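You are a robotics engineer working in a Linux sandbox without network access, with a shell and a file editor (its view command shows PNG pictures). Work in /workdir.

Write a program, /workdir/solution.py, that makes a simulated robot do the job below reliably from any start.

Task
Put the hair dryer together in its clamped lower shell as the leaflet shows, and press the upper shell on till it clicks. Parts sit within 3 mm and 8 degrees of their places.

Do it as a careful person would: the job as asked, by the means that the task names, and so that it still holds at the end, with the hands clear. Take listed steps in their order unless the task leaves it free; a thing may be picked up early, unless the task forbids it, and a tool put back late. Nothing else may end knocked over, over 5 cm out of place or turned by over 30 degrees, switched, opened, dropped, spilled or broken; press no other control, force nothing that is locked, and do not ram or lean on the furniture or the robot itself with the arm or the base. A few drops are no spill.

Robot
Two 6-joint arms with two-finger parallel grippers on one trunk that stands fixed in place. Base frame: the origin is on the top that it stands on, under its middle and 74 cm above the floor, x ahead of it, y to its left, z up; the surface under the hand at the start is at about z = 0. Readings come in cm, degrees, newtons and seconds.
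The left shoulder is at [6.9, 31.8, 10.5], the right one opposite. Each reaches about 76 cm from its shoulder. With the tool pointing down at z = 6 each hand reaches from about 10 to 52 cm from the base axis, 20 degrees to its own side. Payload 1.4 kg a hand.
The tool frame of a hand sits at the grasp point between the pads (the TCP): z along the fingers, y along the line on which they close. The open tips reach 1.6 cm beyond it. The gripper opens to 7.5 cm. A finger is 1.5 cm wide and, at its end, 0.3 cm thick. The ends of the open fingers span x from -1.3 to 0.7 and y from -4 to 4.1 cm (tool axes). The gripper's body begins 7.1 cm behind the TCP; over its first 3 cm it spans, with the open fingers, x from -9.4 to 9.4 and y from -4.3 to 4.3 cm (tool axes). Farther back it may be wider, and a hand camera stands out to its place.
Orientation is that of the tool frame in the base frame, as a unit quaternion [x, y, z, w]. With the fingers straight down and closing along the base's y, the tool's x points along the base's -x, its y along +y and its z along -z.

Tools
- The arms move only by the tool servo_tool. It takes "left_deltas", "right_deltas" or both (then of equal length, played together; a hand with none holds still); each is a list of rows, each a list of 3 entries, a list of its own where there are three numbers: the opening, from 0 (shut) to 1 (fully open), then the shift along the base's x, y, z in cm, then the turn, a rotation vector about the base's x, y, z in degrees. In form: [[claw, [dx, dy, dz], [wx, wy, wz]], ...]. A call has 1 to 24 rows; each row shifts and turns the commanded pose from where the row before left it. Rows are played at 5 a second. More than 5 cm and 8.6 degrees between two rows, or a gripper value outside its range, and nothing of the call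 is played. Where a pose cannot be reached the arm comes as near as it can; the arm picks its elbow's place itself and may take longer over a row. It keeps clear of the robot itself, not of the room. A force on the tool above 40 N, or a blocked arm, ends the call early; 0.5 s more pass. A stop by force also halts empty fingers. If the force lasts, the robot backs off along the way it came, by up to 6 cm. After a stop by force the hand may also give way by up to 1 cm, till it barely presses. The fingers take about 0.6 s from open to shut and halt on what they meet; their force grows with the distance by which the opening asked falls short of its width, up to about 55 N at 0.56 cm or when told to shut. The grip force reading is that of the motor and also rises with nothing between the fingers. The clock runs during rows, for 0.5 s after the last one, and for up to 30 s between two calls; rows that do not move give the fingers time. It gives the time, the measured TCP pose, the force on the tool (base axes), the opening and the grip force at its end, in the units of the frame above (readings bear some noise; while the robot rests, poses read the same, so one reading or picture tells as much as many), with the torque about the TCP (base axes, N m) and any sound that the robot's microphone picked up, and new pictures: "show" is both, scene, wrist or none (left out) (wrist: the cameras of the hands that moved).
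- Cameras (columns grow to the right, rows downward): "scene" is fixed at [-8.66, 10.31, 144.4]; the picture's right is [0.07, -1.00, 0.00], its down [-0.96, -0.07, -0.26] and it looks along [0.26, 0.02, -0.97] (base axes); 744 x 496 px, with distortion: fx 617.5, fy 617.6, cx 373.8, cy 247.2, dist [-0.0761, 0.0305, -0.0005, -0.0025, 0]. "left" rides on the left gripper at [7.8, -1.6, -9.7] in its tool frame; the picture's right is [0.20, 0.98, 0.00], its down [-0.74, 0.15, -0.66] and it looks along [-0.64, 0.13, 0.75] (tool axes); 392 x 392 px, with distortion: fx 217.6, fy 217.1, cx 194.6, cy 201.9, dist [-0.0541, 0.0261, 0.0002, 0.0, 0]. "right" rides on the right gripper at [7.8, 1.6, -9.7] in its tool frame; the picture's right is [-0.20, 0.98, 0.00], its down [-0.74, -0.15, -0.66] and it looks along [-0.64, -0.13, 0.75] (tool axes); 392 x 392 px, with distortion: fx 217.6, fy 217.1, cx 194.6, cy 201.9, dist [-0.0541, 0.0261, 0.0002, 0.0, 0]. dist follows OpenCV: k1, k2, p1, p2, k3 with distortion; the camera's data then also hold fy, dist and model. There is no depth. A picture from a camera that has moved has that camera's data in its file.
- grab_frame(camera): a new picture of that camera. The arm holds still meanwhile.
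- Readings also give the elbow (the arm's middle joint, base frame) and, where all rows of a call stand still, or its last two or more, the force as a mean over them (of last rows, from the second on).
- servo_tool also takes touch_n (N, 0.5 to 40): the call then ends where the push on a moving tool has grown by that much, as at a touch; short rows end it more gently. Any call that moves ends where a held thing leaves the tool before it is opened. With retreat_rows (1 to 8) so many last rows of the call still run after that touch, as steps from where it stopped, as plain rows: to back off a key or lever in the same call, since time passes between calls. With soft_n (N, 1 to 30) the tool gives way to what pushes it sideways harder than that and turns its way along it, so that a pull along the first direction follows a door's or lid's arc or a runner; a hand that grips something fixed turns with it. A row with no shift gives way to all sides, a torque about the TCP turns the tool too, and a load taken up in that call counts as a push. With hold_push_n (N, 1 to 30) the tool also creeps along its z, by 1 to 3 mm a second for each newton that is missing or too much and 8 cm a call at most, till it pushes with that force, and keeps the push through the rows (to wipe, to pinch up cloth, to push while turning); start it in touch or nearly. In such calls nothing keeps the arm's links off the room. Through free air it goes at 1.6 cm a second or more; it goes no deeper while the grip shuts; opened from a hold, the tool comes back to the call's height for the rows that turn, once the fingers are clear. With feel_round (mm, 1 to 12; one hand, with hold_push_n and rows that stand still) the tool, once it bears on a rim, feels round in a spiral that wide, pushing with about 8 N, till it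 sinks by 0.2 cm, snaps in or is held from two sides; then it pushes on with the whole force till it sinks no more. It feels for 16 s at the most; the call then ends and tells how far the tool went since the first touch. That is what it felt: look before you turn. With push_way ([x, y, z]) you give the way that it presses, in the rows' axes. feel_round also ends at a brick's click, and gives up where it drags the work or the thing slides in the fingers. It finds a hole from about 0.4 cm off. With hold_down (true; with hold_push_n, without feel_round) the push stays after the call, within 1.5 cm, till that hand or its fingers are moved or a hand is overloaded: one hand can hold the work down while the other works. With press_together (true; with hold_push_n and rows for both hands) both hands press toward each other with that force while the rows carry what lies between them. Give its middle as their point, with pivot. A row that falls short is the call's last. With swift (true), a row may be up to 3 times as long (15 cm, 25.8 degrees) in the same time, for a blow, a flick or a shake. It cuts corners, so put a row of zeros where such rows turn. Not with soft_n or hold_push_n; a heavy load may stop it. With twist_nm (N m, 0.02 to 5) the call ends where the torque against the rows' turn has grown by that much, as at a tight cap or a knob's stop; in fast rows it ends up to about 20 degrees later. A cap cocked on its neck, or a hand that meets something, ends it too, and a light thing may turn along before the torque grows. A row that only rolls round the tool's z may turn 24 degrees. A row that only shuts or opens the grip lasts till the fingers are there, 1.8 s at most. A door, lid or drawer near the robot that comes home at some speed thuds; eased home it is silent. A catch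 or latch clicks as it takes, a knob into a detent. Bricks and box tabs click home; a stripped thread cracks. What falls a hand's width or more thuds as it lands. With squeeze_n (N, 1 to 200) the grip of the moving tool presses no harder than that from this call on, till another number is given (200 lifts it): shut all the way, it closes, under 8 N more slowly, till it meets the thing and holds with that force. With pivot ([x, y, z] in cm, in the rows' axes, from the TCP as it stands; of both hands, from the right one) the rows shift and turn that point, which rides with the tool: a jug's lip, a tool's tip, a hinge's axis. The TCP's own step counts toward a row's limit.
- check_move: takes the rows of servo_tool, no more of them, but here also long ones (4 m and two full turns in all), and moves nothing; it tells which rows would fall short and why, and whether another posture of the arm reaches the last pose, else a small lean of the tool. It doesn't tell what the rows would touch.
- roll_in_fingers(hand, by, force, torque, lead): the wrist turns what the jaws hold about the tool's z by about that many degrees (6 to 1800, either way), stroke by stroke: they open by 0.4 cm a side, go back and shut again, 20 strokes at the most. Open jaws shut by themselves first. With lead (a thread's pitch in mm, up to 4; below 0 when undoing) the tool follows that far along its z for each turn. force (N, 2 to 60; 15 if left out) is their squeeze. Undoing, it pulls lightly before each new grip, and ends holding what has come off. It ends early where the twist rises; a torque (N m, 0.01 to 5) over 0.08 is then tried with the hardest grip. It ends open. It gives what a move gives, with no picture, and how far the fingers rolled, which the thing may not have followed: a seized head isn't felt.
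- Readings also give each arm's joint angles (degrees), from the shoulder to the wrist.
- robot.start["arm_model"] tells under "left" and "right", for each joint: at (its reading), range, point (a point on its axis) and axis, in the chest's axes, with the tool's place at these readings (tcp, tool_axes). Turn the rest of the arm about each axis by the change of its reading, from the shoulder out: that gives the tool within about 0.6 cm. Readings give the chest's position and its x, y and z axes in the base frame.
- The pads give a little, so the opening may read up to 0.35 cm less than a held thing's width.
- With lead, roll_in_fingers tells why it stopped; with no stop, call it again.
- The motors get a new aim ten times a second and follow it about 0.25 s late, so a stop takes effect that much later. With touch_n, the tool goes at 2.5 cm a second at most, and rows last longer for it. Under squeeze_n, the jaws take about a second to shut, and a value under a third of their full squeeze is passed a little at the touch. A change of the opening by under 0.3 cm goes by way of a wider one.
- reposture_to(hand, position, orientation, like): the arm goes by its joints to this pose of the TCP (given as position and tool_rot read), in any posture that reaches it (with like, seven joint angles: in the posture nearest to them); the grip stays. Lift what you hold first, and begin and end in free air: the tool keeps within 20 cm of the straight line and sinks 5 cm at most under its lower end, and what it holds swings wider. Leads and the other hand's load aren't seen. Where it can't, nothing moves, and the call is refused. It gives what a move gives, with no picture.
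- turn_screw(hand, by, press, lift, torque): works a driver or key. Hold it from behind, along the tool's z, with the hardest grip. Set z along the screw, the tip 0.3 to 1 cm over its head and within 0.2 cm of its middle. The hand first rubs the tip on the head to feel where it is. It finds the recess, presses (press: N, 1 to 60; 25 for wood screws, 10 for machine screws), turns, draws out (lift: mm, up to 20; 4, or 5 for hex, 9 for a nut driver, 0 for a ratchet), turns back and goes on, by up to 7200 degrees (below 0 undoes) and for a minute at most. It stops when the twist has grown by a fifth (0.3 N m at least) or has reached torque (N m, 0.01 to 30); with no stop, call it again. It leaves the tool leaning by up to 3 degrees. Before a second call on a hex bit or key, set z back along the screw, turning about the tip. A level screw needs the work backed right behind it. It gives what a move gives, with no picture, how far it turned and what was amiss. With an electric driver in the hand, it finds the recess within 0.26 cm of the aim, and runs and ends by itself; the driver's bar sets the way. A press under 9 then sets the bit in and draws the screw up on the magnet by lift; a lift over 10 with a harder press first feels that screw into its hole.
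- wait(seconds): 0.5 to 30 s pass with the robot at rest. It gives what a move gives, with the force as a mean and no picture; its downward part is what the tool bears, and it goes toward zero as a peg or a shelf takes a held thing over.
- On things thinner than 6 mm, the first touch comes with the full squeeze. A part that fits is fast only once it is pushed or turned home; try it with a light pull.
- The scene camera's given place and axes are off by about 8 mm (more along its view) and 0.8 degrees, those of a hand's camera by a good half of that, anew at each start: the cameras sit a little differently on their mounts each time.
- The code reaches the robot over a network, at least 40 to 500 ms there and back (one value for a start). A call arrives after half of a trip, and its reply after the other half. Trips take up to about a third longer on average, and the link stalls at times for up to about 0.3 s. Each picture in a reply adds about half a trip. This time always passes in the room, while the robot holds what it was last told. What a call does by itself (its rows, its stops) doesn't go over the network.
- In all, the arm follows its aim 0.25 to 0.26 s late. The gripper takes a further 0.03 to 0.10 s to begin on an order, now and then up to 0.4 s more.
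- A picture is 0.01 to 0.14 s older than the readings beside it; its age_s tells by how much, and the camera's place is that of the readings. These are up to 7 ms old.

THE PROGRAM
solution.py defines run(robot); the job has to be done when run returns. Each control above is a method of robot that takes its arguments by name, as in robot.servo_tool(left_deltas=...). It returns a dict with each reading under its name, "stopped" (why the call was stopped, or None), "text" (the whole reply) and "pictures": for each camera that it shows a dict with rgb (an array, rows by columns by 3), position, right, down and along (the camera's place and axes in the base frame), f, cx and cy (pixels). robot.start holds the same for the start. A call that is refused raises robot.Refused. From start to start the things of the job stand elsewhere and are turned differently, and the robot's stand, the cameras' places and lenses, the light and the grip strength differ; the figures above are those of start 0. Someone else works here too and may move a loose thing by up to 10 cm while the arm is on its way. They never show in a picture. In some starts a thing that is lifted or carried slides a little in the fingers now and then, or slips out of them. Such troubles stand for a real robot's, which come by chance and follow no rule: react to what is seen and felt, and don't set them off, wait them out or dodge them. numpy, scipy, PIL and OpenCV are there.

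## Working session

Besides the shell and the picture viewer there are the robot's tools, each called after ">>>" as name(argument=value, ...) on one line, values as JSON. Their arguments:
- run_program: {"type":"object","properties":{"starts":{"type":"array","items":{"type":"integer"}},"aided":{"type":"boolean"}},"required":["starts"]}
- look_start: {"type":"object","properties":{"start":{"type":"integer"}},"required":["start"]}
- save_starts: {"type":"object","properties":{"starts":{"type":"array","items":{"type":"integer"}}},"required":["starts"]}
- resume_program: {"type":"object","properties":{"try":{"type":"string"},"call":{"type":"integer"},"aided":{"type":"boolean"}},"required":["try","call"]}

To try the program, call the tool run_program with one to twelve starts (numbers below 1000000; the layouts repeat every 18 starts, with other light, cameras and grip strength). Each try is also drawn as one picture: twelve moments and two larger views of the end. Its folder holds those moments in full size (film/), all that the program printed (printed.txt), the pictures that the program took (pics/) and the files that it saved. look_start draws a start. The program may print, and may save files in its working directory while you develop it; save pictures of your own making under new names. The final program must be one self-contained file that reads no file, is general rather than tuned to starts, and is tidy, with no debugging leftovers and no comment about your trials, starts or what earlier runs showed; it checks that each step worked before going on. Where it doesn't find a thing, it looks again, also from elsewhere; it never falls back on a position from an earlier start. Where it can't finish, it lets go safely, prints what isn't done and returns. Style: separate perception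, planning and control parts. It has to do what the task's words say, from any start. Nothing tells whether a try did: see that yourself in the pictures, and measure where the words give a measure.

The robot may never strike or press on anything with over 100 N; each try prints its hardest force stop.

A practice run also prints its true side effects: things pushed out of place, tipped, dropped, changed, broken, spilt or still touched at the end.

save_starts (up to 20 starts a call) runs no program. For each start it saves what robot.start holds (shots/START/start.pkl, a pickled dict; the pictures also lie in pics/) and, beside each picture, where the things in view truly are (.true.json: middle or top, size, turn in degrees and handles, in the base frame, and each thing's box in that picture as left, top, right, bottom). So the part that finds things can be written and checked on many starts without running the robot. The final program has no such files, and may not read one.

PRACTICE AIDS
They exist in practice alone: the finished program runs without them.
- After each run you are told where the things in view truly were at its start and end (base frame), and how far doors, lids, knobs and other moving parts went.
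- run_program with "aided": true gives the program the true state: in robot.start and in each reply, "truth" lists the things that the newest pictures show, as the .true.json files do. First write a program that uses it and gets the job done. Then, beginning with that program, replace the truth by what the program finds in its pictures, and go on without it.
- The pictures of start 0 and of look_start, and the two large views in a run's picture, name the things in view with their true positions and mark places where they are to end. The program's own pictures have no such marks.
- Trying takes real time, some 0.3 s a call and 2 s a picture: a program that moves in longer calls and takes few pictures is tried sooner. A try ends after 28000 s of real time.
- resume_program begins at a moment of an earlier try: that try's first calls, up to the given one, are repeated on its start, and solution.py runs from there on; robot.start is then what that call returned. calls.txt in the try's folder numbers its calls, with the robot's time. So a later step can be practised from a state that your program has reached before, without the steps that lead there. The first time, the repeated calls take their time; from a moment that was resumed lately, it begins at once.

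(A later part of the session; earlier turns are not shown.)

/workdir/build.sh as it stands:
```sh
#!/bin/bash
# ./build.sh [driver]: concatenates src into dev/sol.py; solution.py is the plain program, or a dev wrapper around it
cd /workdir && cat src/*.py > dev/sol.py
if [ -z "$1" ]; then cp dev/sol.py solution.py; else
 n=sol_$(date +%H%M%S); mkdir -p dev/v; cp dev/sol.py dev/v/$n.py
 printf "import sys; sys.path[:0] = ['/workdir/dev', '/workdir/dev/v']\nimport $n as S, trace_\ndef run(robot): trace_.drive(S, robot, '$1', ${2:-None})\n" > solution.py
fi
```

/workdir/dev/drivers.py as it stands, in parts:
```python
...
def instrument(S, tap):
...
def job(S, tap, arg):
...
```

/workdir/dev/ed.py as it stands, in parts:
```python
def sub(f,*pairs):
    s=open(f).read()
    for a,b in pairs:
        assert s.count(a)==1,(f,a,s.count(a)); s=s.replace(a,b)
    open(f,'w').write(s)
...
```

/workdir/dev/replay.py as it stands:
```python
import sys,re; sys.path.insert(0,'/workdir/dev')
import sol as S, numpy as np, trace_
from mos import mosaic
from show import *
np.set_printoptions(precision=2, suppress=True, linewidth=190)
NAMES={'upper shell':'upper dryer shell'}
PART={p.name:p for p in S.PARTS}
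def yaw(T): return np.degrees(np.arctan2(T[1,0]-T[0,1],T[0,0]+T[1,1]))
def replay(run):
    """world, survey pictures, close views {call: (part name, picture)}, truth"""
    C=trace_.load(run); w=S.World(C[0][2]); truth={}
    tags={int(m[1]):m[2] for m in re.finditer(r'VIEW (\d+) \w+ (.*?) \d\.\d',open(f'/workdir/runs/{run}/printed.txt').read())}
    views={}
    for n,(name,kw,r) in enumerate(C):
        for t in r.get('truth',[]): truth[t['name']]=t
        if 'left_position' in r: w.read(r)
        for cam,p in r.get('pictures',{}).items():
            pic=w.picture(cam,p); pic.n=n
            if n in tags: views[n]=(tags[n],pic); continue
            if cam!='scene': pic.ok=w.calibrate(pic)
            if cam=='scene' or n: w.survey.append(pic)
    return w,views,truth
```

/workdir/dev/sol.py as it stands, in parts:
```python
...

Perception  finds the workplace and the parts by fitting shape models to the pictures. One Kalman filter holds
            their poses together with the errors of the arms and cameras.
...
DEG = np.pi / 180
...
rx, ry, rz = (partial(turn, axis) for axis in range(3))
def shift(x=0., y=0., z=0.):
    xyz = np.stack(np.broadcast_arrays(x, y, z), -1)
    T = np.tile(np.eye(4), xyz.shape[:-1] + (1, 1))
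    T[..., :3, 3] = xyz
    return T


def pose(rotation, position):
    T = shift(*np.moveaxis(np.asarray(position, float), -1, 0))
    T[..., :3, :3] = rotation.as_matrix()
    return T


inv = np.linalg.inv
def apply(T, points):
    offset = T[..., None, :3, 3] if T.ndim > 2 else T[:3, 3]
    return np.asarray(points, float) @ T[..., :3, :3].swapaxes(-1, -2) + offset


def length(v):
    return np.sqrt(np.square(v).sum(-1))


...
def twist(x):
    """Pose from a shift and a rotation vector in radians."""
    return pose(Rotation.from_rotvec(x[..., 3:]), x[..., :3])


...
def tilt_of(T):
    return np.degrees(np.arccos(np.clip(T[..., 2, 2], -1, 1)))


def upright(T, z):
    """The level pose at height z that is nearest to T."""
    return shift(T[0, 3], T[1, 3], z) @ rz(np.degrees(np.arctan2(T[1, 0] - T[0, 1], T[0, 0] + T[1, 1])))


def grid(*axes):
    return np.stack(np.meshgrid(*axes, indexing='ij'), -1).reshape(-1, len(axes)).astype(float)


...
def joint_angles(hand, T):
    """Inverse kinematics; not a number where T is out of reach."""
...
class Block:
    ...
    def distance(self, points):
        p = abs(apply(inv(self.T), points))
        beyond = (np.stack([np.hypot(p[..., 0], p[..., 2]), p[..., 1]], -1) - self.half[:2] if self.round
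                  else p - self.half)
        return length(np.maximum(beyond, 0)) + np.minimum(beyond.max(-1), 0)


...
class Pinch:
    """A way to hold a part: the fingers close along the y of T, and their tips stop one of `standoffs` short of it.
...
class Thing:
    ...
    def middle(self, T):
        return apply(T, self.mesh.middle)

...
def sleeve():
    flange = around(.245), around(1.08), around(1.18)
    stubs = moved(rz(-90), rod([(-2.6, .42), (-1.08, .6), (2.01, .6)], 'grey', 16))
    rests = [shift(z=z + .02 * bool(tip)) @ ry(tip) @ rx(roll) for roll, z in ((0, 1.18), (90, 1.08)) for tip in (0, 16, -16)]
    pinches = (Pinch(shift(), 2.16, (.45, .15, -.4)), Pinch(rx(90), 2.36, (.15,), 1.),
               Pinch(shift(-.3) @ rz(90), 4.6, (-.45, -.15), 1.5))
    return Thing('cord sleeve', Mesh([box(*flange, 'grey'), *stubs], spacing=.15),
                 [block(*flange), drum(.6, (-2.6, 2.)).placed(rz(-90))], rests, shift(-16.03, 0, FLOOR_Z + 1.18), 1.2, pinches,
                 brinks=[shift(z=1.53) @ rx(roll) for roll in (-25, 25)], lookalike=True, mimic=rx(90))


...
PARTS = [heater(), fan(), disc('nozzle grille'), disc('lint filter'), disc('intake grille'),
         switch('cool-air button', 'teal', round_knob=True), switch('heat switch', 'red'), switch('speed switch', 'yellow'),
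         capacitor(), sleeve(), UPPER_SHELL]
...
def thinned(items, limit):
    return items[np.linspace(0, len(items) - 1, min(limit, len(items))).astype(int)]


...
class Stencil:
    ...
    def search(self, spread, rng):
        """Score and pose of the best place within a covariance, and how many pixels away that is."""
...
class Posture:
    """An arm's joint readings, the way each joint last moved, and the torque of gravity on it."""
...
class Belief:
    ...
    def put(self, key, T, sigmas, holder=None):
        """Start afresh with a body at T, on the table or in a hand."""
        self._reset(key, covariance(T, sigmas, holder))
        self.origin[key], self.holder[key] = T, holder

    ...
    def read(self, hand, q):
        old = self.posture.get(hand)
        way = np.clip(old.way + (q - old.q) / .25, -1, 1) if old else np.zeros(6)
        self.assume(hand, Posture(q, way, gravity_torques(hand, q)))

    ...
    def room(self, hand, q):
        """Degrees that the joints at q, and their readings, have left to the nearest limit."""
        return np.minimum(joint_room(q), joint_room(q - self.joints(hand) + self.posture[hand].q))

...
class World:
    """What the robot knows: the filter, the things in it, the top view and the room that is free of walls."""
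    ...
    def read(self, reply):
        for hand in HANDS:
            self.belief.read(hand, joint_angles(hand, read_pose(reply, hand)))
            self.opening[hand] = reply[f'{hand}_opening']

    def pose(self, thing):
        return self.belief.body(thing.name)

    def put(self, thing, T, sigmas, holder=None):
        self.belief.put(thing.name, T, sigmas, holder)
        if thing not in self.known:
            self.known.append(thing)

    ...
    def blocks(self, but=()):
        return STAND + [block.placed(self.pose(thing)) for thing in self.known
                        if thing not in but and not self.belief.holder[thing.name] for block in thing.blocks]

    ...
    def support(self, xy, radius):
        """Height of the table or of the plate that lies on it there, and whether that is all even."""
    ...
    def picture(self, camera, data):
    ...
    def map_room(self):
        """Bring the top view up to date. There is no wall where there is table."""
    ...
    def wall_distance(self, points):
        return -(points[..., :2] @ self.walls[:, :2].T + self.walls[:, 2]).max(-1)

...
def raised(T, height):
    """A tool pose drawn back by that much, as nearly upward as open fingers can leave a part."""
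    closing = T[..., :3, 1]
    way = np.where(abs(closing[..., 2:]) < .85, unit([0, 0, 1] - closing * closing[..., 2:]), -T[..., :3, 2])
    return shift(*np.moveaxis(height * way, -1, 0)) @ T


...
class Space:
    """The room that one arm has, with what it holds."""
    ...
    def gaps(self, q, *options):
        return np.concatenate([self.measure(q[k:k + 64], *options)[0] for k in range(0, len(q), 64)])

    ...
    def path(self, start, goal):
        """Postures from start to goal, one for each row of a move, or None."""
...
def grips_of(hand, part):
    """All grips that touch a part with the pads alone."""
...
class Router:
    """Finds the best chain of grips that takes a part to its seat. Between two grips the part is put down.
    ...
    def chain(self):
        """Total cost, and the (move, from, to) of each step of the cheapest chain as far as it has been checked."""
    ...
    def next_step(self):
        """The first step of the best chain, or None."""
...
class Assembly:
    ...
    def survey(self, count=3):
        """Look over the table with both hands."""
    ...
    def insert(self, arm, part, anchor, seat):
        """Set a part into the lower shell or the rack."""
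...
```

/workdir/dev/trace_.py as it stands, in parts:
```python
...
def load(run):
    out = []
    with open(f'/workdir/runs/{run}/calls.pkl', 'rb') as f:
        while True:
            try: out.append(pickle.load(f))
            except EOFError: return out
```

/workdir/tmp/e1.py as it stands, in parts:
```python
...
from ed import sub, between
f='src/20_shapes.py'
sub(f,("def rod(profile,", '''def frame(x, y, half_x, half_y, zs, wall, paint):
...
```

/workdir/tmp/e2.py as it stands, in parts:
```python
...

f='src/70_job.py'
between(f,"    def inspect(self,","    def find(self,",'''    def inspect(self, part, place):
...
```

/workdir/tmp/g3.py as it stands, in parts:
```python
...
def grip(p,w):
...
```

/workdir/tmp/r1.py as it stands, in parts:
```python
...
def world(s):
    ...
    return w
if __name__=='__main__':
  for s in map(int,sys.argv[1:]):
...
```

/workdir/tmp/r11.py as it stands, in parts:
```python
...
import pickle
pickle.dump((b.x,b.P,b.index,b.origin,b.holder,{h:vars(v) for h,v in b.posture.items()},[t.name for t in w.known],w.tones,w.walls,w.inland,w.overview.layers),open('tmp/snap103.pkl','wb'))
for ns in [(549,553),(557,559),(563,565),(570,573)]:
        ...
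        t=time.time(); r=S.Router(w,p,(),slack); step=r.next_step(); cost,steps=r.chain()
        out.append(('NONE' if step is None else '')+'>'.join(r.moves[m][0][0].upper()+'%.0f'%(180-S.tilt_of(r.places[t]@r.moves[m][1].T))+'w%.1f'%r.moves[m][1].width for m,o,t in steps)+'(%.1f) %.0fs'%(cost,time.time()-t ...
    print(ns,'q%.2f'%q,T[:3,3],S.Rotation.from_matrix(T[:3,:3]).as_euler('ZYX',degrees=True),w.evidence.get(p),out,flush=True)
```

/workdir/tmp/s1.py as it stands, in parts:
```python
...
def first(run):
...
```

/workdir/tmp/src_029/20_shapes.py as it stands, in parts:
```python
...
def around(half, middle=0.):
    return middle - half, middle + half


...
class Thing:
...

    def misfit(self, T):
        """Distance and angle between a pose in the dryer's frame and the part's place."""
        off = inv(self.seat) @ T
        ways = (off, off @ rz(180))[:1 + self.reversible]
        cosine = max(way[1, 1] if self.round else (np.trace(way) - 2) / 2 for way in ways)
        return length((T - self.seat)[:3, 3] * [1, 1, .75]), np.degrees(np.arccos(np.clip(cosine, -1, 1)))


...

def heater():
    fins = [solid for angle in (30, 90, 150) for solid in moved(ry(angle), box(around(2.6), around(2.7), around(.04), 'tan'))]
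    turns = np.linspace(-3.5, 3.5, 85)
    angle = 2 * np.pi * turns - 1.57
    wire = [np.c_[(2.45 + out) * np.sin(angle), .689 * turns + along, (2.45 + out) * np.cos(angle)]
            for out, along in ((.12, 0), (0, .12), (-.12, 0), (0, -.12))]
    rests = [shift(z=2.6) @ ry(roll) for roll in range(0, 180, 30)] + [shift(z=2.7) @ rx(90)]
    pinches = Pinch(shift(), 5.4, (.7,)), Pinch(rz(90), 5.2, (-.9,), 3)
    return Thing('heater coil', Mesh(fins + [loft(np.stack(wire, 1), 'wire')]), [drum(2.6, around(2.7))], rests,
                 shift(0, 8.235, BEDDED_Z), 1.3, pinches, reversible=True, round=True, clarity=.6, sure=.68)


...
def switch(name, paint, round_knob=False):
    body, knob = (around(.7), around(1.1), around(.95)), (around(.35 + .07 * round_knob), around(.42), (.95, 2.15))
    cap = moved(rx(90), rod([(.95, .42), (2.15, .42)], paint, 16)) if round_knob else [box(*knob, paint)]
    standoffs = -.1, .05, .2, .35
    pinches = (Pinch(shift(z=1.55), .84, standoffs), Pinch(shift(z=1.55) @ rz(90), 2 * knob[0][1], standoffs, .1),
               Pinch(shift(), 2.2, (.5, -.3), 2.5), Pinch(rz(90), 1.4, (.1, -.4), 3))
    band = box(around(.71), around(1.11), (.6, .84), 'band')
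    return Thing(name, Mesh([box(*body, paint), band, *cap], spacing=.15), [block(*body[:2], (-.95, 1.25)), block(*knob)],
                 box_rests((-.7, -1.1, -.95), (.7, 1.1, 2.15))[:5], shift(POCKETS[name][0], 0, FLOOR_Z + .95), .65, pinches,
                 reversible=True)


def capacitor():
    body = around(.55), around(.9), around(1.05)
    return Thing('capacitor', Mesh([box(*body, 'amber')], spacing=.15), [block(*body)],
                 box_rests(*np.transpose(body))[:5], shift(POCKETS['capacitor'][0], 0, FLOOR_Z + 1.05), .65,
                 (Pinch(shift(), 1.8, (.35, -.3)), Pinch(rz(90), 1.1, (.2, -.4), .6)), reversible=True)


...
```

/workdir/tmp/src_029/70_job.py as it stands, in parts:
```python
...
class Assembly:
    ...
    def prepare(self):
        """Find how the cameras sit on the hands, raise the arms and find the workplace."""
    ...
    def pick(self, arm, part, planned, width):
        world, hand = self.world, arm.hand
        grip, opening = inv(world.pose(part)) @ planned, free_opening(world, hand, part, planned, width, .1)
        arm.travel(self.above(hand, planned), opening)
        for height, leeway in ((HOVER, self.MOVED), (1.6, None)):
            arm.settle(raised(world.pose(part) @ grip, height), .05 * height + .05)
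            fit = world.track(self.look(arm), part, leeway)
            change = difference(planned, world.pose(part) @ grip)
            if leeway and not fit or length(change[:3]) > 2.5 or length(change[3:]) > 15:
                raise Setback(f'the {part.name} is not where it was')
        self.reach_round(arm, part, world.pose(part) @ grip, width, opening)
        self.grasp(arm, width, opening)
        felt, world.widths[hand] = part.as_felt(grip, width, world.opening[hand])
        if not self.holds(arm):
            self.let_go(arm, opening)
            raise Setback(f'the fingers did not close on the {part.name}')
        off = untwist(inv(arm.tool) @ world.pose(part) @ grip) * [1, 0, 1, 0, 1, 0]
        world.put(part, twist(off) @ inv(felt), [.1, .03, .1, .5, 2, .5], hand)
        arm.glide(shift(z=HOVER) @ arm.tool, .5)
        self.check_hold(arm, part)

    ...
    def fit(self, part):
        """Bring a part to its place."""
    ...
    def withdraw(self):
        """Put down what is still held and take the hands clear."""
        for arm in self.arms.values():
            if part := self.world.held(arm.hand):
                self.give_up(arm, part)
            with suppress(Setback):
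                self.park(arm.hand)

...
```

```bash
cd /workdir; python - <<'EOF'
import sys; sys.path.insert(0,'dev')
from ed import sub
sub('src/20_shapes.py',('''               Pinch(shift(-.3) @ rz(90), 4.6, (-.45, -.15), 1.5))
''','''               Pinch(shift(-.3) @ rz(90), 4.6, (-.45, -.15), 1.5), Pinch(rz(90), .49, (.7,), 3.))
'''))
EOF
./build.sh job; cat > tmp/r12.py <<'EOF'
import sys,pickle,time; sys.path.insert(0,'dev')
import sol as S, trace_, numpy as np
st=pickle.load(open('runs/030_start103/calls.pkl','rb'))[2]; w=S.World(st); b=w.belief
w.survey.append(w.picture('scene',st['pictures']['scene'])); w.map_room()
b.x,b.P,b.index,b.origin,b.holder,post,names,w.tones,w.walls,w.inland,w.overview.layers=pickle.load(open('tmp/snap103.pkl','rb'))
b.posture={h:S.Posture(**p) for h,p in post.items()}; w.known=[t for t in [S.LOWER_SHELL,S.RACK,S.LEAFLET,*S.PARTS] if t.name in names]
p=S.PARTS[9]
for x,y,yaw,rest in [(11.94,-40.97,-60,2),(11.94,-40.97,-60,1),(11.94,-40.97,-60,5),(11.94,-40.97,-30,2),(11.94,-40.97,-90,2),(11.94,-40.97,30,2),(13.6,-34.4,-97,0),(13.6,-34.4,-97,2),(13.6,-34.4,-27,2)]:
    w.put(p,S.shift(x,y)@S.rz(yaw)@p.rests[rest],[.1]*6); out=[]
    for slack in (.1,.5):
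        t=time.time(); r=S.Router(w,p,(),slack); step=r.next_step(); cost,steps=r.chain()
        out.append('NONE' if step is None else '>'.join(r.moves[m][0][0].upper()+'%.0f'%(180-S.tilt_of(r.places[t]@r.moves[m][1].T))+'w%.1f'%r.moves[m][1].width for m,o,t in steps)+'(%.1f) %.0fs'%(cost,time.time()-t))
    print(x,y,yaw,rest,out,flush=True)
EOF
python tmp/r12.py
```

```text
11.94 -40.97 -60 2 ['NONE', 'R40w0.5>L0w2.2(15.5) 4s']
11.94 -40.97 -60 1 ['R0w4.6>L0w2.2(5.6) 3s', 'R0w4.6>L0w2.2(5.6) 3s']
11.94 -40.97 -60 5 ['NONE', 'R40w0.5>R35w4.6>L0w2.2(21.6) 13s']
11.94 -40.97 -30 2 ['NONE', 'R20w2.2>L0w2.2(5.4) 3s']
11.94 -40.97 -90 2 ['R10w2.2>L0w2.2(3.1) 2s', 'R10w2.2>L0w2.2(3.1) 3s']
11.94 -40.97 30 2 ['R0w2.2(1.0) 2s', 'R0w2.2(1.0) 2s']
13.6 -34.4 -97 0 ['R40w0.5>L0w2.2(10.1) 4s', 'R40w0.5>L0w2.2(10.1) 4s']
13.6 -34.4 -97 2 ['NONE', 'R40w0.5>L0w2.2(19.8) 3s']
13.6 -34.4 -27 2 ['NONE', 'NONE']
```

```bash
cd /workdir; cat > tmp/r13.py <<'EOF'
# planning coverage: loose parts displaced at random
import sys; sys.path.insert(0,'tmp')
from r1 import *
def route(w,p):
    for slack in (.1,.5):
        r=S.Router(w,p,(),slack); step=r.next_step()
        if step:
            cost,steps=r.chain()
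            return ('' if slack<.2 else '*')+'>'.join(r.moves[m][0][0].upper()+'%.0f'%(180-S.tilt_of(r.places[t]@r.moves[m][1].T))+'w%.1f'%r.moves[m][1].width for m,o,t in steps)+'(%.1f)'%cost
    return 'NONE'
if __name__=='__main__':
  for s in map(int,sys.argv[1:]):
    w=world(s); rng=np.random.default_rng(s)
    if s%18!=9: w.walls=S.ConvexHull(np.array([(-35,-50.5),(69,-50.5),(69,100),(-35,100)])).equations
    for k,p in enumerate(S.PARTS):
        if p in w.known and p not in S.DISC_PARTS:
            T0=w.pose(p)
            for n in range(4):
                for _ in range(50):
                    a=rng.uniform(0,7); d=rng.uniform(4,10); rest=p.rests[rng.integers(3)] if k==9 else p.rests[0]
                    xy=p.middle(T0)[:2]+d*np.array([np.cos(a),np.sin(a)]); z,even=w.support(xy,min(p.mesh.radius,2.5))
                    R=S.rz(rng.uniform(-30,30))@S.upright(S.shift(*-T0[:3,3])@T0,0)@rest; T=S.shift(*(xy-p.middle(R)[:2]),z)@R
                    pts=S.apply(T,S.thinned(p.mesh.points,200))
                    base=min(S.length(pts[:,:2]-b[:2]).min() for b in S.BASE.values())
                    if base>4 and w.wall_distance(pts).min()>1 and min(b.distance(pts+[0,0,.1]).min() for b in w.blocks(but=[p]))>.05 and (even or k==10): break
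                else: continue
                w.put(p,T,[.1]*6); t=time.time()
                print(s,k,p.name[:6],xy.round(1).tolist(),round(np.degrees(np.arctan2(T[1,0],T[0,0]))),'tip%.0f'%S.tilt_of(T),route(w,p),'%.0fs'%(time.time()-t),flush=True)
        w.put(p,w.pose(S.LOWER_SHELL)@p.seat,[.1]*6)
EOF
(OMP_NUM_THREADS=1 python tmp/r13.py 0 1 2 3 4 5 6 7 8 > tmp/cov_a.txt 2>&1 &); OMP_NUM_THREADS=1 timeout 570 python tmp/r13.py 9 10 11 12 13 14 15 16 17 > tmp/cov_b.txt 2>&1; wc -l tmp/cov_?.txt; grep -h "NONE\|\*" tmp/cov_?.txt
```

```text
  280 tmp/cov_a.txt
  271 tmp/cov_b.txt
  551 total
3 6 heat s [11.5, -40.1] -120 tip0 NONE 16s
3 9 cord s [43.2, -35.5] -11 tip16 *R20w2.2(5.8) 5s
9 0 heater [16.8, 31.4] 156 tip0 *L30w5.2>L20w5.4(20.3) 21s
9 0 heater [13.6, 31.2] 154 tip0 NONE 19s
9 8 capaci [69.9, 14.8] -158 tip0 NONE 1s
9 8 capaci [69.9, 14.2] -126 tip0 *L50w1.1(13.1) 2s
9 8 capaci [58.2, 17.0] -169 tip0 NONE 4s
9 9 cord s [59.4, 12.8] 102 tip16 *L40w2.2>R10w2.2(12.9) 4s
9 10 upper  [84.3, 21.1] -124 tip0 NONE 6s
13 7 speed  [11.5, -28.8] 44 tip0 NONE 14s
13 9 cord s [14.2, -28.6] -71 tip0 *R40w2.2>L10w2.2(10.3) 12s
16 9 cord s [12.1, -26.8] -122 tip0 *L50w2.2(13.3) 11s
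```

```bash
cd /workdir; cat > tmp/e1.py <<'EOF'
import glob,re,numpy as np
rows=[]
for f in sorted(glob.glob('runs/02[3-8]_*/log.txt')+glob.glob('runs/030_*/log.txt')):
    L=open(f).read().splitlines(); last=None; out=[]
    for l in L:
        m=re.search(r'recognise .* at \[(.*?)\] y\S+ err \[(.*?)\] y(\S+)',l)
        if m: last=[np.array(m.group(k).split(),float) for k in (1,2)]
        m=re.search(r'PICK (\w+)',l)
        if m and last:
            B=np.array([6,30 if m.group(1)=='left' else -30]); d=last[0][:2]-last[1][:2]-B; r=np.hypot(*d); u=d/r
            if np.hypot(*last[1][:2])<3: rows.append((m.group(1)=='left',r,last[1][:2]@u,last[1][:2]@[-u[1],u[0]],last[1][2]))
            last=None
R=np.array(rows,float)
for h in (0,1):
    for a,b in ((0,13),(13,18),(18,25),(25,35),(35,45),(45,70)):
        s=R[(R[:,0]==h)&(R[:,1]>a)&(R[:,1]<=b)]
        if len(s): print('LR'[1-h],a,b,len(s),'radial %.2f±%.2f tang %.2f±%.2f z %.2f'%(s[:,2].mean(),s[:,2].std(),s[:,3].mean(),s[:,3].std(),s[:,4].mean()))
EOF
python tmp/e1.py
```

```text
R 0 13 15 radial -0.27±0.77 tang -0.33±0.35 z -0.02
R 13 18 10 radial -0.31±0.57 tang 0.09±0.21 z -0.00
R 18 25 11 radial -0.16±0.84 tang -0.38±0.65 z -0.05
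R 25 35 12 radial -0.11±0.75 tang 0.05±0.42 z -0.07
R 35 45 12 radial 0.41±0.43 tang -0.27±0.20 z -0.08
R 45 70 11 radial 0.14±0.38 tang -0.17±0.55 z -0.07
L 0 13 2 radial 0.20±0.42 tang 0.09±0.21 z 0.01
L 13 18 8 radial -0.23±0.40 tang 0.01±0.28 z -0.01
L 18 25 17 radial 0.43±0.32 tang -0.09±0.27 z 0.04
L 25 35 17 radial -0.01±0.51 tang -0.22±0.38 z -0.00
L 35 45 21 radial 0.20±0.40 tang -0.27±0.46 z -0.03
L 45 70 35 radial 0.16±0.41 tang 0.20±0.58 z -0.01
```

```bash
cd /workdir; sed -n 336,372p src/20_shapes.py; python - <<'EOF'
import sys; sys.path.insert(0,'dev')
from ed import sub
sub('src/20_shapes.py',(''', Pinch(rz(90), .49, (.7,), 3.))
''',''', *askew(shift(), (.49, 2.16), .15, (25,)))
'''),('''def heater():
''','''def askew(T, size, standoff, yaws):
    """Pinches across the corners of a box, for places where the hand cannot be set square to it."""
    return [Pinch(T @ rz(side * yaw), size[0] * np.sin(yaw * DEG) + size[1] * np.cos(yaw * DEG), (standoff,), 4.)
            for yaw in yaws for side in (-1, 1)]


def heater():
'''),('''               Pinch(shift(), 2.2, (.5, -.3), 2.5), Pinch(rz(90), 1.4, (.1, -.4), 3))
''','''               Pinch(shift(), 2.2, (.5, -.3), 2.5), Pinch(rz(90), 1.4, (.1, -.4), 3),
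               *askew(shift(z=1.55), (.7, .84), -.1, (30, 60)))
'''),('''(Pinch(shift(), 1.8, (.35, -.3)), Pinch(rz(90), 1.1, (.2, -.4), .6)), reversible=True)''',
'''pinches, reversible=True)'''),('''    body = around(.55), around(.9), around(1.05)
''','''    body = around(.55), around(.9), around(1.05)
    pinches = Pinch(shift(), 1.8, (.35, -.3)), Pinch(rz(90), 1.1, (.2, -.4), .6), *askew(shift(), (1.1, 1.8), .2, (25,))
'''))
EOF
./build.sh job; python tmp/r12.py
```

```text
def upper_shell():
    upper, xs, slot, top = (0, 180), (-16.7, -3.9), (-11., -4.88), 1.5
    inside = (xs[0] + .3, xs[1] - .3), around(HANDLE_HALF - .3)
    handle = loft([rectangle(xs, around(HANDLE_HALF), 0), rectangle(xs, around(HANDLE_HALF), top),
                   rectangle(slot, around(.6), top), rectangle(slot, around(.6), top - .3),
                   rectangle(*inside, top - .3), rectangle(*inside, 0)], 'black', True)
    mesh = Mesh([tube(BARREL, .35, 'black', upper), handle, tube(NOZZLE, .35, 'metal', upper)], spacing=.35)
    rim = [Pinch(ry(roll) @ shift(0, -3.7, 3.7) @ rx(90 - dip), .75, (0.,), 6 + dip / 8, inside=True)
           for roll in (-20, 0, 20) for dip in (8, 16)]
    return Thing('upper shell', mesh, [drum(4., (-5.01, 3.6)), drum(3., (3.6, 12.45)), block(xs, around(HANDLE_HALF), (0, top))],
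                 [shift()], shift(z=AXIS_Z), 1.9,
                 (Pinch(shift(-7.5, 0, .35), 3.6, (0., .2)), Pinch(shift(-11, 0, .35), 3.6, (0., .2), .5),
                  Pinch(shift(0, 8, .35) @ rz(90), 5.96, (0.,), 4), *rim))


LOWER_SHELL, RACK, LEAFLET, UPPER_SHELL = lower_shell(), rack(), leaflet(), upper_shell()

# In the leaflet's order.
PARTS = [heater(), fan(), disc('nozzle grille'), disc('lint filter'), disc('intake grille'),
         switch('cool-air button', 'teal', round_knob=True), switch('heat switch', 'red'), switch('speed switch', 'yellow'),
         capacitor(), sleeve(), UPPER_SHELL]

PRESS_POINTS = [(0, 0, AXIS_Z + 4), (-13.5, 0, AXIS_Z + 1.5), (0, 8, AXIS_Z + 3), (0, 0, AXIS_Z + 4)]
DISC_PARTS = [part for part in PARTS if part.name in DISCS]
FULL_RACK = Thing('rack', Mesh(RACK.mesh.solids + [solid for part in DISC_PARTS
                                                   for solid in moved(DISCS[part.name][0], *part.mesh.solids)]), [])

BEHIND_LEAFLET = block((0, 60), around(21), (0, 5))

# What belongs to the robot's stand: the post of its head and the plates under its arms.
POST_BALLS = np.array([[0, 0, 2, 5.5], [0, 0, 7, 4.5]] + [[-.36 * z, 0, 10 + z, 2.8] for z in range(0, 50, 3)])
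STAND = [block(around(5.5), around(5.5), (0, 10)), block((-12, 3.5), around(3.5), (0, 90)),
         *(block(around(4, base[0]), around(10.2, base[1]), (0, .6)) for base in BASE.values())]


11.94 -40.97 -60 2 ['NONE', 'NONE']
11.94 -40.97 -60 1 ['R0w4.6>L0w2.2(5.6) 3s', 'R0w4.6>L0w2.2(5.6) 3s']
11.94 -40.97 -60 5 ['NONE', 'NONE']
11.94 -40.97 -30 2 ['R20w2.2>L10w2.2(10.4) 4s', 'R20w2.2>L0w2.2(5.4) 3s']
11.94 -40.97 -90 2 ['R10w2.2>L0w2.2(3.1) 3s', 'R10w2.2>L0w2.2(3.1) 3s']
11.94 -40.97 30 2 ['R0w2.2(1.0) 2s', 'R0w2.2(1.0) 2s']
13.6 -34.4 -97 0 ['R20w2.2>L10w2.2(10.9) 4s', 'R20w2.2>L10w2.2(10.9) 5s']
13.6 -34.4 -97 2 ['NONE', 'R20w2.2>L10w2.2(16.3) 4s']
13.6 -34.4 -27 2 ['NONE', 'NONE']
```

```bash
cd /workdir; cat > tmp/r14.py <<'EOF'
exec(open('tmp/r12.py').read().split('for x,y,yaw,rest')[0])
sp=S.Space(w,'right',but=[p],loaded=False,other=S.PARK); walls=w.walls.copy()
for xy in [(11.94,-40.97),(13.6,-34.4)]:
  print(xy)
  for yaw in range(-180,180,15):
    lean,side=S.grid(range(-60,61,5),(0,)).T
    T=S.shift(*xy,1.18)@S.rz(yaw)@S.ry(lean)@S.shift(0,0,.15+S.TIP)@S.DOWN
    q=S.joint_angles('right',np.array([T,S.raised(T,S.HOVER)])); room=b.room('right',q).min(0); ok=room>3.5
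    if not ok.any(): print(yaw,'no room'); continue
    g=[]
    for W in (walls,walls-[0,0,20]):
        w.walls=W; g.append(sp.gaps(q[:,ok].reshape(-1,6),2.2,.15).reshape(2,-1).min(0))
    w.walls=walls
    print(yaw,'best %.1f at lean %d'%(g[0].max(),lean[ok][g[0].argmax()]),'| no wall %.1f at lean %d'%(g[1].max(),lean[ok][g[1].argmax()]),'leans',lean[ok][[0,-1]])
EOF
python tmp/r14.py
```

```text
(11.94, -40.97)
-180 best -0.8 at lean -10 | no wall -0.8 at lean -10 leans [-10.  60.]
-165 best 0.2 at lean -20 | no wall 0.4 at lean 40 leans [-20.  60.]
-150 best 0.4 at lean -20 | no wall 0.8 at lean 20 leans [-25.  60.]
-135 best 0.1 at lean -5 | no wall 0.9 at lean 10 leans [-35.  60.]
-120 best 0.4 at lean -5 | no wall 1.1 at lean 5 leans [-45.  55.]
-105 best 0.3 at lean -5 | no wall 1.1 at lean 10 leans [-50.  45.]
-90 best -0.0 at lean -5 | no wall 1.1 at lean 15 leans [-50.  45.]
-75 best -1.1 at lean 0 | no wall 1.2 at lean 15 leans [-50.  40.]
-60 best -1.8 at lean 0 | no wall 1.0 at lean 25 leans [-40.  40.]
-45 best -1.2 at lean 5 | no wall 1.0 at lean 30 leans [-50.  40.]
-30 best -0.1 at lean 10 | no wall 1.0 at lean 30 leans [-50.  45.]
-15 best 1.3 at lean 5 | no wall 1.3 at lean 5 leans [-45.  50.]
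0 best 1.3 at lean 5 | no wall 1.3 at lean 5 leans [-40.  55.]
15 best 1.2 at lean 15 | no wall 1.2 at lean 15 leans [-35.  60.]
30 best 1.0 at lean 30 | no wall 1.0 at lean 30 leans [-25.  60.]
45 best 0.1 at lean 40 | no wall 0.1 at lean 40 leans [-15.  60.]
60 best -1.3 at lean -5 | no wall -1.3 at lean -5 leans [-5. 60.]
75 best -3.2 at lean 50 | no wall -3.2 at lean 50 leans [ 5. 60.]
90 best -4.5 at lean 60 | no wall -4.5 at lean 60 leans [15. 60.]
105 best -7.0 at lean 60 | no wall -7.0 at lean 60 leans [55. 60.]
120 best -9.1 at lean 60 | no wall -9.1 at lean 60 leans [60. 60.]
135 no room
150 best -5.5 at lean 20 | no wall -5.5 at lean 20 leans [15. 30.]
165 best -3.1 at lean 15 | no wall -3.1 at lean 15 leans [ 5. 40.]
(13.6, -34.4)
-180 no room
-165 best -5.2 at lean 30 | no wall -5.2 at lean 30 leans [ 0. 60.]
-150 best -3.4 at lean 60 | no wall -3.4 at lean 60 leans [-10.  60.]
-135 best -1.9 at lean 45 | no wall -1.7 at lean 50 leans [-15.  60.]
-120 best -1.7 at lean 30 | no wall -0.6 at lean 45 leans [-20.  60.]
-105 best -1.3 at lean 20 | no wall 0.2 at lean 40 leans [-25.  60.]
-90 best -0.4 at lean 20 | no wall 0.7 at lean 35 leans [-30.  60.]
-75 best 0.4 at lean 20 | no wall 0.9 at lean 30 leans [-30.  55.]
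-60 best 0.8 at lean 25 | no wall 1.0 at lean 30 leans [-35.  50.]
-45 best 0.7 at lean 35 | no wall 0.7 at lean 35 leans [-35.  50.]
-30 best 0.5 at lean 40 | no wall 0.5 at lean 40 leans [-30.  50.]
-15 best -0.0 at lean 40 | no wall -0.0 at lean 40 leans [-35.  50.]
0 best -0.3 at lean 40 | no wall -0.3 at lean 40 leans [-35.  50.]
15 best -0.9 at lean 35 | no wall -0.9 at lean 35 leans [-30.  55.]
30 best -0.3 at lean 20 | no wall -0.3 at lean 20 leans [-30.  60.]
45 best -0.1 at lean 35 | no wall -0.1 at lean 35 leans [-25.  60.]
60 best -0.6 at lean 45 | no wall -0.6 at lean 45 leans [-20.  60.]
75 best -1.7 at lean 50 | no wall -1.7 at lean 50 leans [-15.  60.]
90 best -3.4 at lean 60 | no wall -3.4 at lean 60 leans [-5. 60.]
105 best -5.2 at lean 30 | no wall -5.2 at lean 30 leans [ 0. 60.]
120 best -6.1 at lean 45 | no wall -6.1 at lean 45 leans [40. 60.]
135 best -6.5 at lean 55 | no wall -6.5 at lean 55 leans [45. 60.]
150 no room
165 no room
```

```bash
cd /workdir; python - <<'EOF'
import sys; sys.path.insert(0,'dev')
from ed import sub
sub('src/20_shapes.py',(''', *askew(shift(), (.49, 2.16), .15, (25,)))
''',''', Pinch(ry(16) @ shift(-.3, 0, -.35) @ rz(90), 4.7, (-.5,), 4.),
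               *askew(shift(), (.49, 2.16), .15, (25,)))
'''))
sub('src/70_job.py',('''        world.put(part, twist(off) @ inv(felt), [.1, .03, .1, .5, 2, .5], hand)
''','''        swivel = .5 + (part.mesh.radius < 3) * np.degrees(np.arccos(min(abs(felt[:3, 1]).max(), 1))) / 2
        world.put(part, twist(off) @ inv(felt), [.1, .03, .1, swivel, 2, swivel], hand)
'''))
EOF
./build.sh job; python tmp/r12.py; python -c "
import sys; sys.path.insert(0,'dev'); import sol as S
print([(p.name[:5],round(p.mesh.radius,1),len(S.grips_of('left',p))) for p in S.PARTS])"
```

```text
11.94 -40.97 -60 2 ['NONE', 'R19w4.7>L0w2.2(20.0) 14s']
11.94 -40.97 -60 1 ['R0w4.6>L0w2.2(5.6) 3s', 'R0w4.6>L0w2.2(5.6) 3s']
11.94 -40.97 -60 5 ['NONE', 'NONE']
11.94 -40.97 -30 2 ['R20w2.2>L10w2.2(10.4) 4s', 'R20w2.2>L0w2.2(5.4) 3s']
11.94 -40.97 -90 2 ['R10w2.2>L0w2.2(3.1) 3s', 'R10w2.2>L0w2.2(3.1) 3s']
11.94 -40.97 30 2 ['R0w2.2(1.0) 2s', 'R0w2.2(1.0) 2s']
13.6 -34.4 -97 0 ['R20w2.2>L10w2.2(10.9) 5s', 'R20w2.2>L10w2.2(10.9) 5s']
13.6 -34.4 -97 2 ['NONE', 'R20w2.2>L10w2.2(16.3) 5s']
13.6 -34.4 -27 2 ['NONE', 'NONE']
[('heate', np.float64(3.7), 176), ('fan m', np.float64(4.5), 224), ('nozzl', np.float64(2.6), 352), ('lint ', np.float64(3.6), 352), ('intak', np.float64(3.6), 352), ('cool-', np.float64(2.0), 542), ('heat ', np.float64(2.0), 542), ('speed', np.float64(2.0), 542), ('capac', np.float64(1.5), 528), ('cord ', np.float64(2.4), 716), ('upper', np.float64(13.7), 453)]
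```

```bash
cd /workdir; python - <<'EOF'
import sys; sys.path.insert(0,'dev')
from ed import sub
sub('src/20_shapes.py',('4.7, (-.5,), 4.)','4.7, (-.45, -.2), 4.)'),('''    def misfit(self, T):
''','''    def skew(self, grip):
        """The angle by which a grip is askew on a small part, which may then swivel between the pads."""
        return 0. if self.round or self.mesh.radius > 3 else np.degrees(np.arccos(min(abs(grip[:3, 1]).max(), 1)))

    def misfit(self, T):
'''))
sub('src/70_job.py',('''        swivel = .5 + (part.mesh.radius < 3) * np.degrees(np.arccos(min(abs(felt[:3, 1]).max(), 1))) / 2
''','''        swivel = .5 + part.skew(felt) / 2
'''))
EOF
./build.sh job; python tmp/r12.py; cat >> dev/drivers.py <<'EOF'
def skew(S, tap, arg):
    """takes each part askew at first"""
    log=instrument(S,tap); job=S.Assembly(tap); old=S.grips_of; first=set()
    def grips_of(hand,part):
        grips=old(hand,part)
        if part not in first:
            for g in grips:
                if part.skew(g.T)>20: g.cost-=4.5
        return grips
    S.grips_of=grips_of
    oldpick=S.Assembly.pick
    def pick(self,arm,part,planned,width):
        first.add(part); log('SKEW',part.skew(S.inv(job.world.pose(part))@planned),width); return oldpick(self,arm,part,planned,width)
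    S.Assembly.pick=pick
    job.prepare()
    for k in arg:
        try: job.fit(S.PARTS[k])
        except S.Setback as e: print('GAVE UP',e)
    print('fitted',[p.name[:6] for p in job.fitted])
    job.withdraw()
EOF
./build.sh skew "[5,6,7,8,9]"
```

```text
11.94 -40.97 -60 2 ['NONE', 'R25w4.7>L0w2.2(15.7) 11s']
11.94 -40.97 -60 1 ['R0w4.6>L0w2.2(5.6) 4s', 'R0w4.6>L0w2.2(5.6) 4s']
11.94 -40.97 -60 5 ['NONE', 'NONE']
11.94 -40.97 -30 2 ['R20w2.2>L10w2.2(10.4) 4s', 'R20w2.2>L0w2.2(5.4) 3s']
11.94 -40.97 -90 2 ['R10w2.2>L0w2.2(3.1) 3s', 'R10w2.2>L0w2.2(3.1) 3s']
11.94 -40.97 30 2 ['R0w2.2(1.0) 2s', 'R0w2.2(1.0) 2s']
13.6 -34.4 -97 0 ['R20w2.2>L10w2.2(10.9) 6s', 'R20w2.2>L10w2.2(10.9) 7s']
13.6 -34.4 -97 2 ['NONE', 'R20w2.2>L10w2.2(16.3) 7s']
13.6 -34.4 -27 2 ['NONE', 'NONE']
```

>>> run_program(starts=[36,70], aided=true)

```text
start 36: the program ran to its end; ended at 393 s after 283 calls; force stops 0; side effects: none; picture: runs/031_start36/film.png
truly, at the start (base frame, cm): nozzle grille middle [31.5, 39.0, 3.0], turned -90.0 degrees; lint filter middle [32.5, 44.0, 4.1], turned -90.0 degrees; intake grille middle [32.5, 49.0, 4.1], turned -90.0 degrees; heater coil middle [17.3, 35.2, 2.6], turned 167.0 degrees; fan motor middle [27.3, 25.6, 4.2], turned 53.0 degrees; cool-air button middle [21.3, -23.7, 1.6], turned -49.0 degrees; heat switch middle [18.8, 17.1, 1.6], turned 27.0 degrees; speed switch middle [24.0, 9.9, 1.6], turned 33.0 degrees; capacitor middle [48.2, 7.5, 1.1], turned -162.0 degrees; cord sleeve middle [23.3, -31.4, 1.2], turned 174.0 degrees; upper dryer shell middle [55.4, -22.1, 2.2], turned 62.0 degrees; clean sled middle [30.0, 91.0, 1.6], turned -90.0 degrees; taped drive lid middle [42.1, 87.0, 2.5], turned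 -90.0 degrees
truly, at the end (base frame, cm): nozzle grille middle [31.5, 39.0, 3.0], turned -90.0 degrees; lint filter middle [32.5, 44.0, 4.1], turned -90.0 degrees; heater coil middle [17.3, 35.2, 2.6], turned 167.0 degrees; fan motor middle [27.3, 25.6, 4.2], turned 53.0 degrees; cool-air button middle [34.9, 19.4, 5.5], turned 88.0 degrees; heat switch middle [32.6, 19.4, 5.5], turned 89.0 degrees; speed switch middle [30.3, 19.4, 5.5], turned 89.0 degrees; capacitor middle [27.8, 19.4, 5.0], turned -90.0 degrees; cord sleeve middle [24.2, 19.4, 5.2], turned -90.0 degrees; upper dryer shell middle [55.4, -22.1, 2.2], turned 62.0 degrees; leaflet middle [61.8, 17.8, 13.3], turned -91.0 degrees
fitted ['cool-a', 'heat s', 'speed ', 'capaci', 'cord s']
calls 283 cpu 53 s robot time 393.2 MB 215

start 70: the program ran to its end; ended at 1367 s after 1044 calls; force stops 2, the hardest at 41 N; side effects: none; picture: runs/031_start70/film.png
truly, at the start (base frame, cm): nozzle grille middle [26.5, 34.0, 3.0], turned -90.0 degrees; lint filter middle [27.5, 39.0, 4.1], turned -90.0 degrees; intake grille middle [27.5, 44.0, 4.1], turned -90.0 degrees; heater coil middle [23.5, 23.8, 3.2], turned -132.0 degrees; fan motor middle [16.5, 48.6, 3.6], turned 1.0 degrees; cool-air button middle [18.9, -27.6, 1.6], turned 151.0 degrees; heat switch middle [22.7, 3.0, 1.6], turned -21.0 degrees; speed switch middle [23.1, -38.3, 1.6], turned 140.0 degrees; cord sleeve middle [15.1, -34.3, 1.2], turned 174.0 degrees; upper dryer shell middle [35.1, -20.5, 2.2], turned -90.0 degrees; leaflet middle [56.8, 11.8, 13.3], turned -87.0 degrees
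truly, at the end (base frame, cm): nozzle grille middle [26.5, 34.0, 3.0], turned -90.0 degrees; lint filter middle [27.5, 39.0, 4.1], turned -90.0 degrees; intake grille middle [27.5, 44.0, 4.1], turned -90.0 degrees; heater coil middle [23.5, 23.8, 3.2], turned -132.0 degrees; fan motor middle [16.5, 48.6, 3.6], turned 1.0 degrees; cool-air button middle [29.9, 14.4, 5.5], turned 90.0 degrees; heat switch middle [27.6, 14.4, 5.5], turned 90.0 degrees; speed switch middle [25.3, 14.4, 5.5], turned -89.0 degrees; capacitor middle [22.8, 14.4, 5.0], turned -90.0 degrees; cord sleeve middle [19.2, 14.3, 5.2], turned -90.0 degrees; upper dryer shell middle [35.1, -20.5, 2.2], turned -90.0 degrees; leaflet middle [56.8, 11.8, 13.3], turned -87.0 degrees
heat switch: the heat switch did not go in
heat switch: the heat switch did not go in
heat switch: the heat switch did not go in
heat switch: the heat switch did not go in
   [936] STOPPED stopped in row 2 (left hand): the held thing left the tool; the commanded pose is now the measured one
capacitor: stopped in row 2 (left hand): the held thing left the tool; the commanded pose is now the measured one
   [937] STOPPED stopped in row 2 (left hand): the held thing left the tool; the commanded pose is now the measured one
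   [939] STOPPED stopped in row 5 (left hand): the force on the tool passed its limit at 41 N (the readings are from after the stop); the commanded pose is now the measured one
capacitor: stopped in row 5 (left hand): the force on the tool passed its limit at 41 N (the readings are from after the stop); the commanded pose is now the measured one
   [942] STOPPED stopped in row 6 (left hand): the force on the tool passed its limit at 40 N (the readings are from after the stop); the commanded pose is now the measured one
capacitor: stopped in row 6 (left hand): the force on the tool passed its limit at 40 N (the readings are from after the stop); the commanded pose is now the measured one
fitted ['cool-a', 'heat s', 'speed ', 'capaci', 'cord s']
calls 1044 cpu 94 s robot time 1366.8 MB 211
```

```bash
cd /workdir; for r in 36 70; do grep -E "SKEW|ROUTE|SETBACK|opening .* -> .* grip [1-9]|IN PLACE|INSERT|PUT_DOWN" runs/031_start$r/log.txt | cut -c1-150; echo; done
```

```text
[20] ROUTE cool-air button right lean0 w1.1 to [25. -5.] > left lean0 w1.0 to [35. 19.] 0.2 (0s)
[20] SKEW 29.99999999999998 1.0774613391789285
[29] opening right 0.00 -> 0.78 grip 41.8
[31] ROUTE cool-air button right lean1 w1.1 to [25. -5.] > left lean10 w0.8 to [35. 19.] 2.2 (0s)
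[31] PUT_DOWN right cool-air button  t None
[50] ROUTE cool-air button left lean10 w0.8 to [35. 19.] 0.1 (0s)
[51] SKEW 8.537736462515939e-07 0.84
[60] opening left 0.00 -> 0.79 grip 38.7
[62] ROUTE cool-air button left lean8 w0.8 to [35. 19.] 0.1 (0s)
[62] INSERT left cool-air button lower shell  t None
[87] IN PLACE? cool-air button True [ 0.06 -0.02 -0.14] [0.12 0.7 ] truth {'name': 'cool-air button', 'centre': [34.9, 19.4, 5.5], 'size': [2.2, 1.4, 
[91] ROUTE heat switch left lean0 w1.0 to [33. 19.] -0.9 (0s)
[91] SKEW 29.999999999999993 1.026217782649107
[100] opening left 0.00 -> 0.99 grip 32.1
[102] ROUTE heat switch left lean2 w1.0 to [33. 19.] 0.0 (0s)
[102] INSERT left heat switch lower shell  t None
[125] IN PLACE? heat switch True [-0.02 -0.03  0.  ] [0.04 0.65] truth {'name': 'heat switch', 'centre': [32.6, 19.4, 5.5], 'size': [2.2, 1.4, 3.1], '
[129] ROUTE speed switch left lean0 w1.0 to [31. 19.] -0.9 (0s)
[129] SKEW 29.999999999999993 1.026217782649107
[142] opening left 0.00 -> 1.01 grip 32.3
[144] ROUTE speed switch left lean2 w1.0 to [31. 19.] 0.0 (0s)
[144] INSERT left speed switch lower shell  t None
[164] IN PLACE? speed switch True [ 0.02  0.05 -0.1 ] [0.09 0.77] truth {'name': 'speed switch', 'centre': [30.3, 19.4, 5.5], 'size': [2.2, 1.4, 3.1],
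[168] ROUTE capacitor left lean10 w2.1 to [28. 19.] 0.3 (0s)
[168] SKEW 25.000000000000004 2.0962341045807396
[181] opening left 0.00 -> 1.97 grip 32.5
[183] ROUTE capacitor left lean8 w2.1 to [28. 19.] 0.3 (0s)
[183] INSERT left capacitor lower shell  t None
[206] IN PLACE? capacitor True [ 0.02  0.09 -0.13] [0.13 1.02] truth {'name': 'capacitor', 'centre': [27.8, 19.4, 5.0], 'size': [1.8, 1.1, 2.1], 'yaw'
[211] ROUTE cord sleeve right lean0 w2.2 to [25.  0.] > left lean0 w2.2 to [25. 19.] 0.3 (0s)
[211] SKEW 24.99999999999999 2.1647077682521068
[220] opening right 0.00 -> 2.08 grip 32.1
[222] ROUTE cord sleeve right lean0 w2.2 to [25.  0.] > left lean0 w2.2 to [25. 19.] 2.1 (0s)
[222] PUT_DOWN right cord sleeve  t None
[240] ROUTE cord sleeve left lean0 w2.2 to [25. 19.] 0.1 (0s)
[242] SKEW 0.0 2.16
[253] opening left 0.00 -> 2.09 grip 31.2
[255] ROUTE cord sleeve left lean1 w2.2 to [25. 19.] 0.1 (0s)
[255] INSERT left cord sleeve lower shell  t None
[282] IN PLACE? cord sleeve True [-0.06  0.01  0.02] [0.06 0.69] truth {'name': 'cord sleeve', 'centre': [24.2, 19.4, 5.2], 'size': [2.2, 4.6, 2.4], '

[18] ROUTE cool-air button right lean10 w1.0 to [ 20. -10.] > left lean0 w1.0 to [29. 14.] 0.3 (1s)
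[18] SKEW 30.000000000000018 1.026217782649107
[26] opening right 0.00 -> 0.77 grip 38.9
[28] ROUTE cool-air button right lean11 w1.0 to [ 20. -10.] > left lean10 w0.8 to [29. 14.] 2.2 (0s)
[28] PUT_DOWN right cool-air button  t None
[47] ROUTE cool-air button left lean10 w0.8 to [29. 14.] 0.1 (0s)
[49] SKEW 0.0 0.84
[61] opening left 0.00 -> 2.07 grip 32.7
[68] opening left 0.00 -> 0.77 grip 41.9
[70] ROUTE cool-air button left lean9 w0.8 to [30. 14.] 0.1 (0s)
[70] INSERT left cool-air button lower shell  t None
[96] IN PLACE? cool-air button True [ 0.09 -0.04 -0.11] [0.13 0.41] truth {'name': 'cool-air button', 'centre': [29.9, 14.4, 5.5], 'size': [2.2, 1.4, 
[100] ROUTE heat switch left lean0 w1.0 to [27. 14.] -0.9 (0s)
[100] SKEW 30.000000000000018 1.026217782649107
[108] opening left 0.00 -> 1.0 grip 34.0
[110] ROUTE heat switch left lean1 w1.0 to [27. 14.] 0.0 (0s)
[110] INSERT left heat switch lower shell  t None
[271] SETBACK the heat switch did not go in
[273] ROUTE heat switch left lean1 w1.0 to [27. 14.] 0.0 (0s)
[273] INSERT left heat switch lower shell  t 378.0
[419] SETBACK the heat switch did not go in
[421] ROUTE heat switch left lean1 w1.0 to [27. 14.] 1.5 (0s)
[421] INSERT left heat switch lower shell  t 556.3
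[586] SETBACK the heat switch did not go in
[588] ROUTE heat switch left lean1 w1.0 to [27. 14.] 1.5 (0s)
[588] INSERT left heat switch lower shell  t 751.7
[755] SETBACK the heat switch did not go in
[757] ROUTE heat switch left lean1 w1.0 to [20. -5.] > left lean10 w0.8 to [27. 14.] 2.2 (0s)
[757] PUT_DOWN left heat switch  t 949.2
[775] ROUTE heat switch left lean10 w0.8 to [27. 14.] 0.1 (0s)
[775] SKEW 8.537736462515939e-07 0.84
[793] opening left 0.00 -> 0.81 grip 40.6
[795] ROUTE heat switch left lean8 w0.8 to [27. 14.] 0.1 (0s)
[795] INSERT left heat switch lower shell  t None
[817] IN PLACE? heat switch True [ 0.01 -0.02 -0.08] [0.07 0.8 ] truth {'name': 'heat switch', 'centre': [27.6, 14.4, 5.5], 'size': [2.2, 1.4, 3.1], '
[822] ROUTE speed switch right lean20 w1.0 to [25. 14.] -0.5 (0s)
[822] SKEW 30.00000000000003 1.026217782649107
[831] opening right 0.00 -> 0.68 grip 49.2
[833] ROUTE speed switch right lean20 w1.0 to [25. 14.] 0.3 (0s)
[833] INSERT right speed switch lower shell  t None
[888] IN PLACE? speed switch True [ 0.02 -0.   -0.04] [0.04 0.92] truth {'name': 'speed switch', 'centre': [25.3, 14.4, 5.5], 'size': [2.2, 1.4, 3.1],
[892] ROUTE capacitor left lean0 w2.1 to [22. 14.] -0.3 (0s)
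[893] SKEW 25.000000000000004 2.0962341045807396
[904] opening left 0.00 -> 1.99 grip 30.9
[906] ROUTE capacitor left lean3 w2.1 to [22. 14.] 0.3 (0s)
[906] INSERT left capacitor lower shell  t None
[936] SETBACK stopped in row 2 (left hand): the held thing left the tool; the commanded pose is now the measured one
[939] SETBACK stopped in row 5 (left hand): the force on the tool passed its limit at 41 N (the readings are from after the stop); the commanded pose 
[942] SETBACK stopped in row 6 (left hand): the force on the tool passed its limit at 40 N (the readings are from after the stop); the commanded pose 
[948] IN PLACE? capacitor True [ 0.1  -0.01 -0.05] [0.11 1.43] truth {'name': 'capacitor', 'centre': [22.8, 14.4, 5.0], 'size': [1.8, 1.1, 2.1], 'yaw'
[953] ROUTE cord sleeve NONE
[953] ROUTE cord sleeve right lean40 w4.6 to [20. -5.] > left lean0 w2.2 to [19. 14.] 11.7 (7s)
[953] SKEW 0.0 4.6
[977] opening right 0.00 -> 4.47 grip 31.8
[979] ROUTE cord sleeve right lean40 w4.6 to [20. -5.] > left lean0 w2.2 to [19. 14.] 2.8 (0s)
[979] PUT_DOWN right cord sleeve  t None
[996] ROUTE cord sleeve left lean0 w2.2 to [19. 14.] 0.1 (0s)
[997] SKEW 0.0 2.16
[1014] opening left 0.00 -> 2.09 grip 32.2
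[1016] ROUTE cord sleeve left lean1 w2.2 to [19. 14.] 0.0 (0s)
[1016] INSERT left cord sleeve lower shell  t None
[1043] IN PLACE? cord sleeve True [-0.03 -0.01 -0.06] [0.05 0.72] truth {'name': 'cord sleeve', 'centre': [19.2, 14.3, 5.2], 'size': [2.2, 4.6, 2.4], 
```

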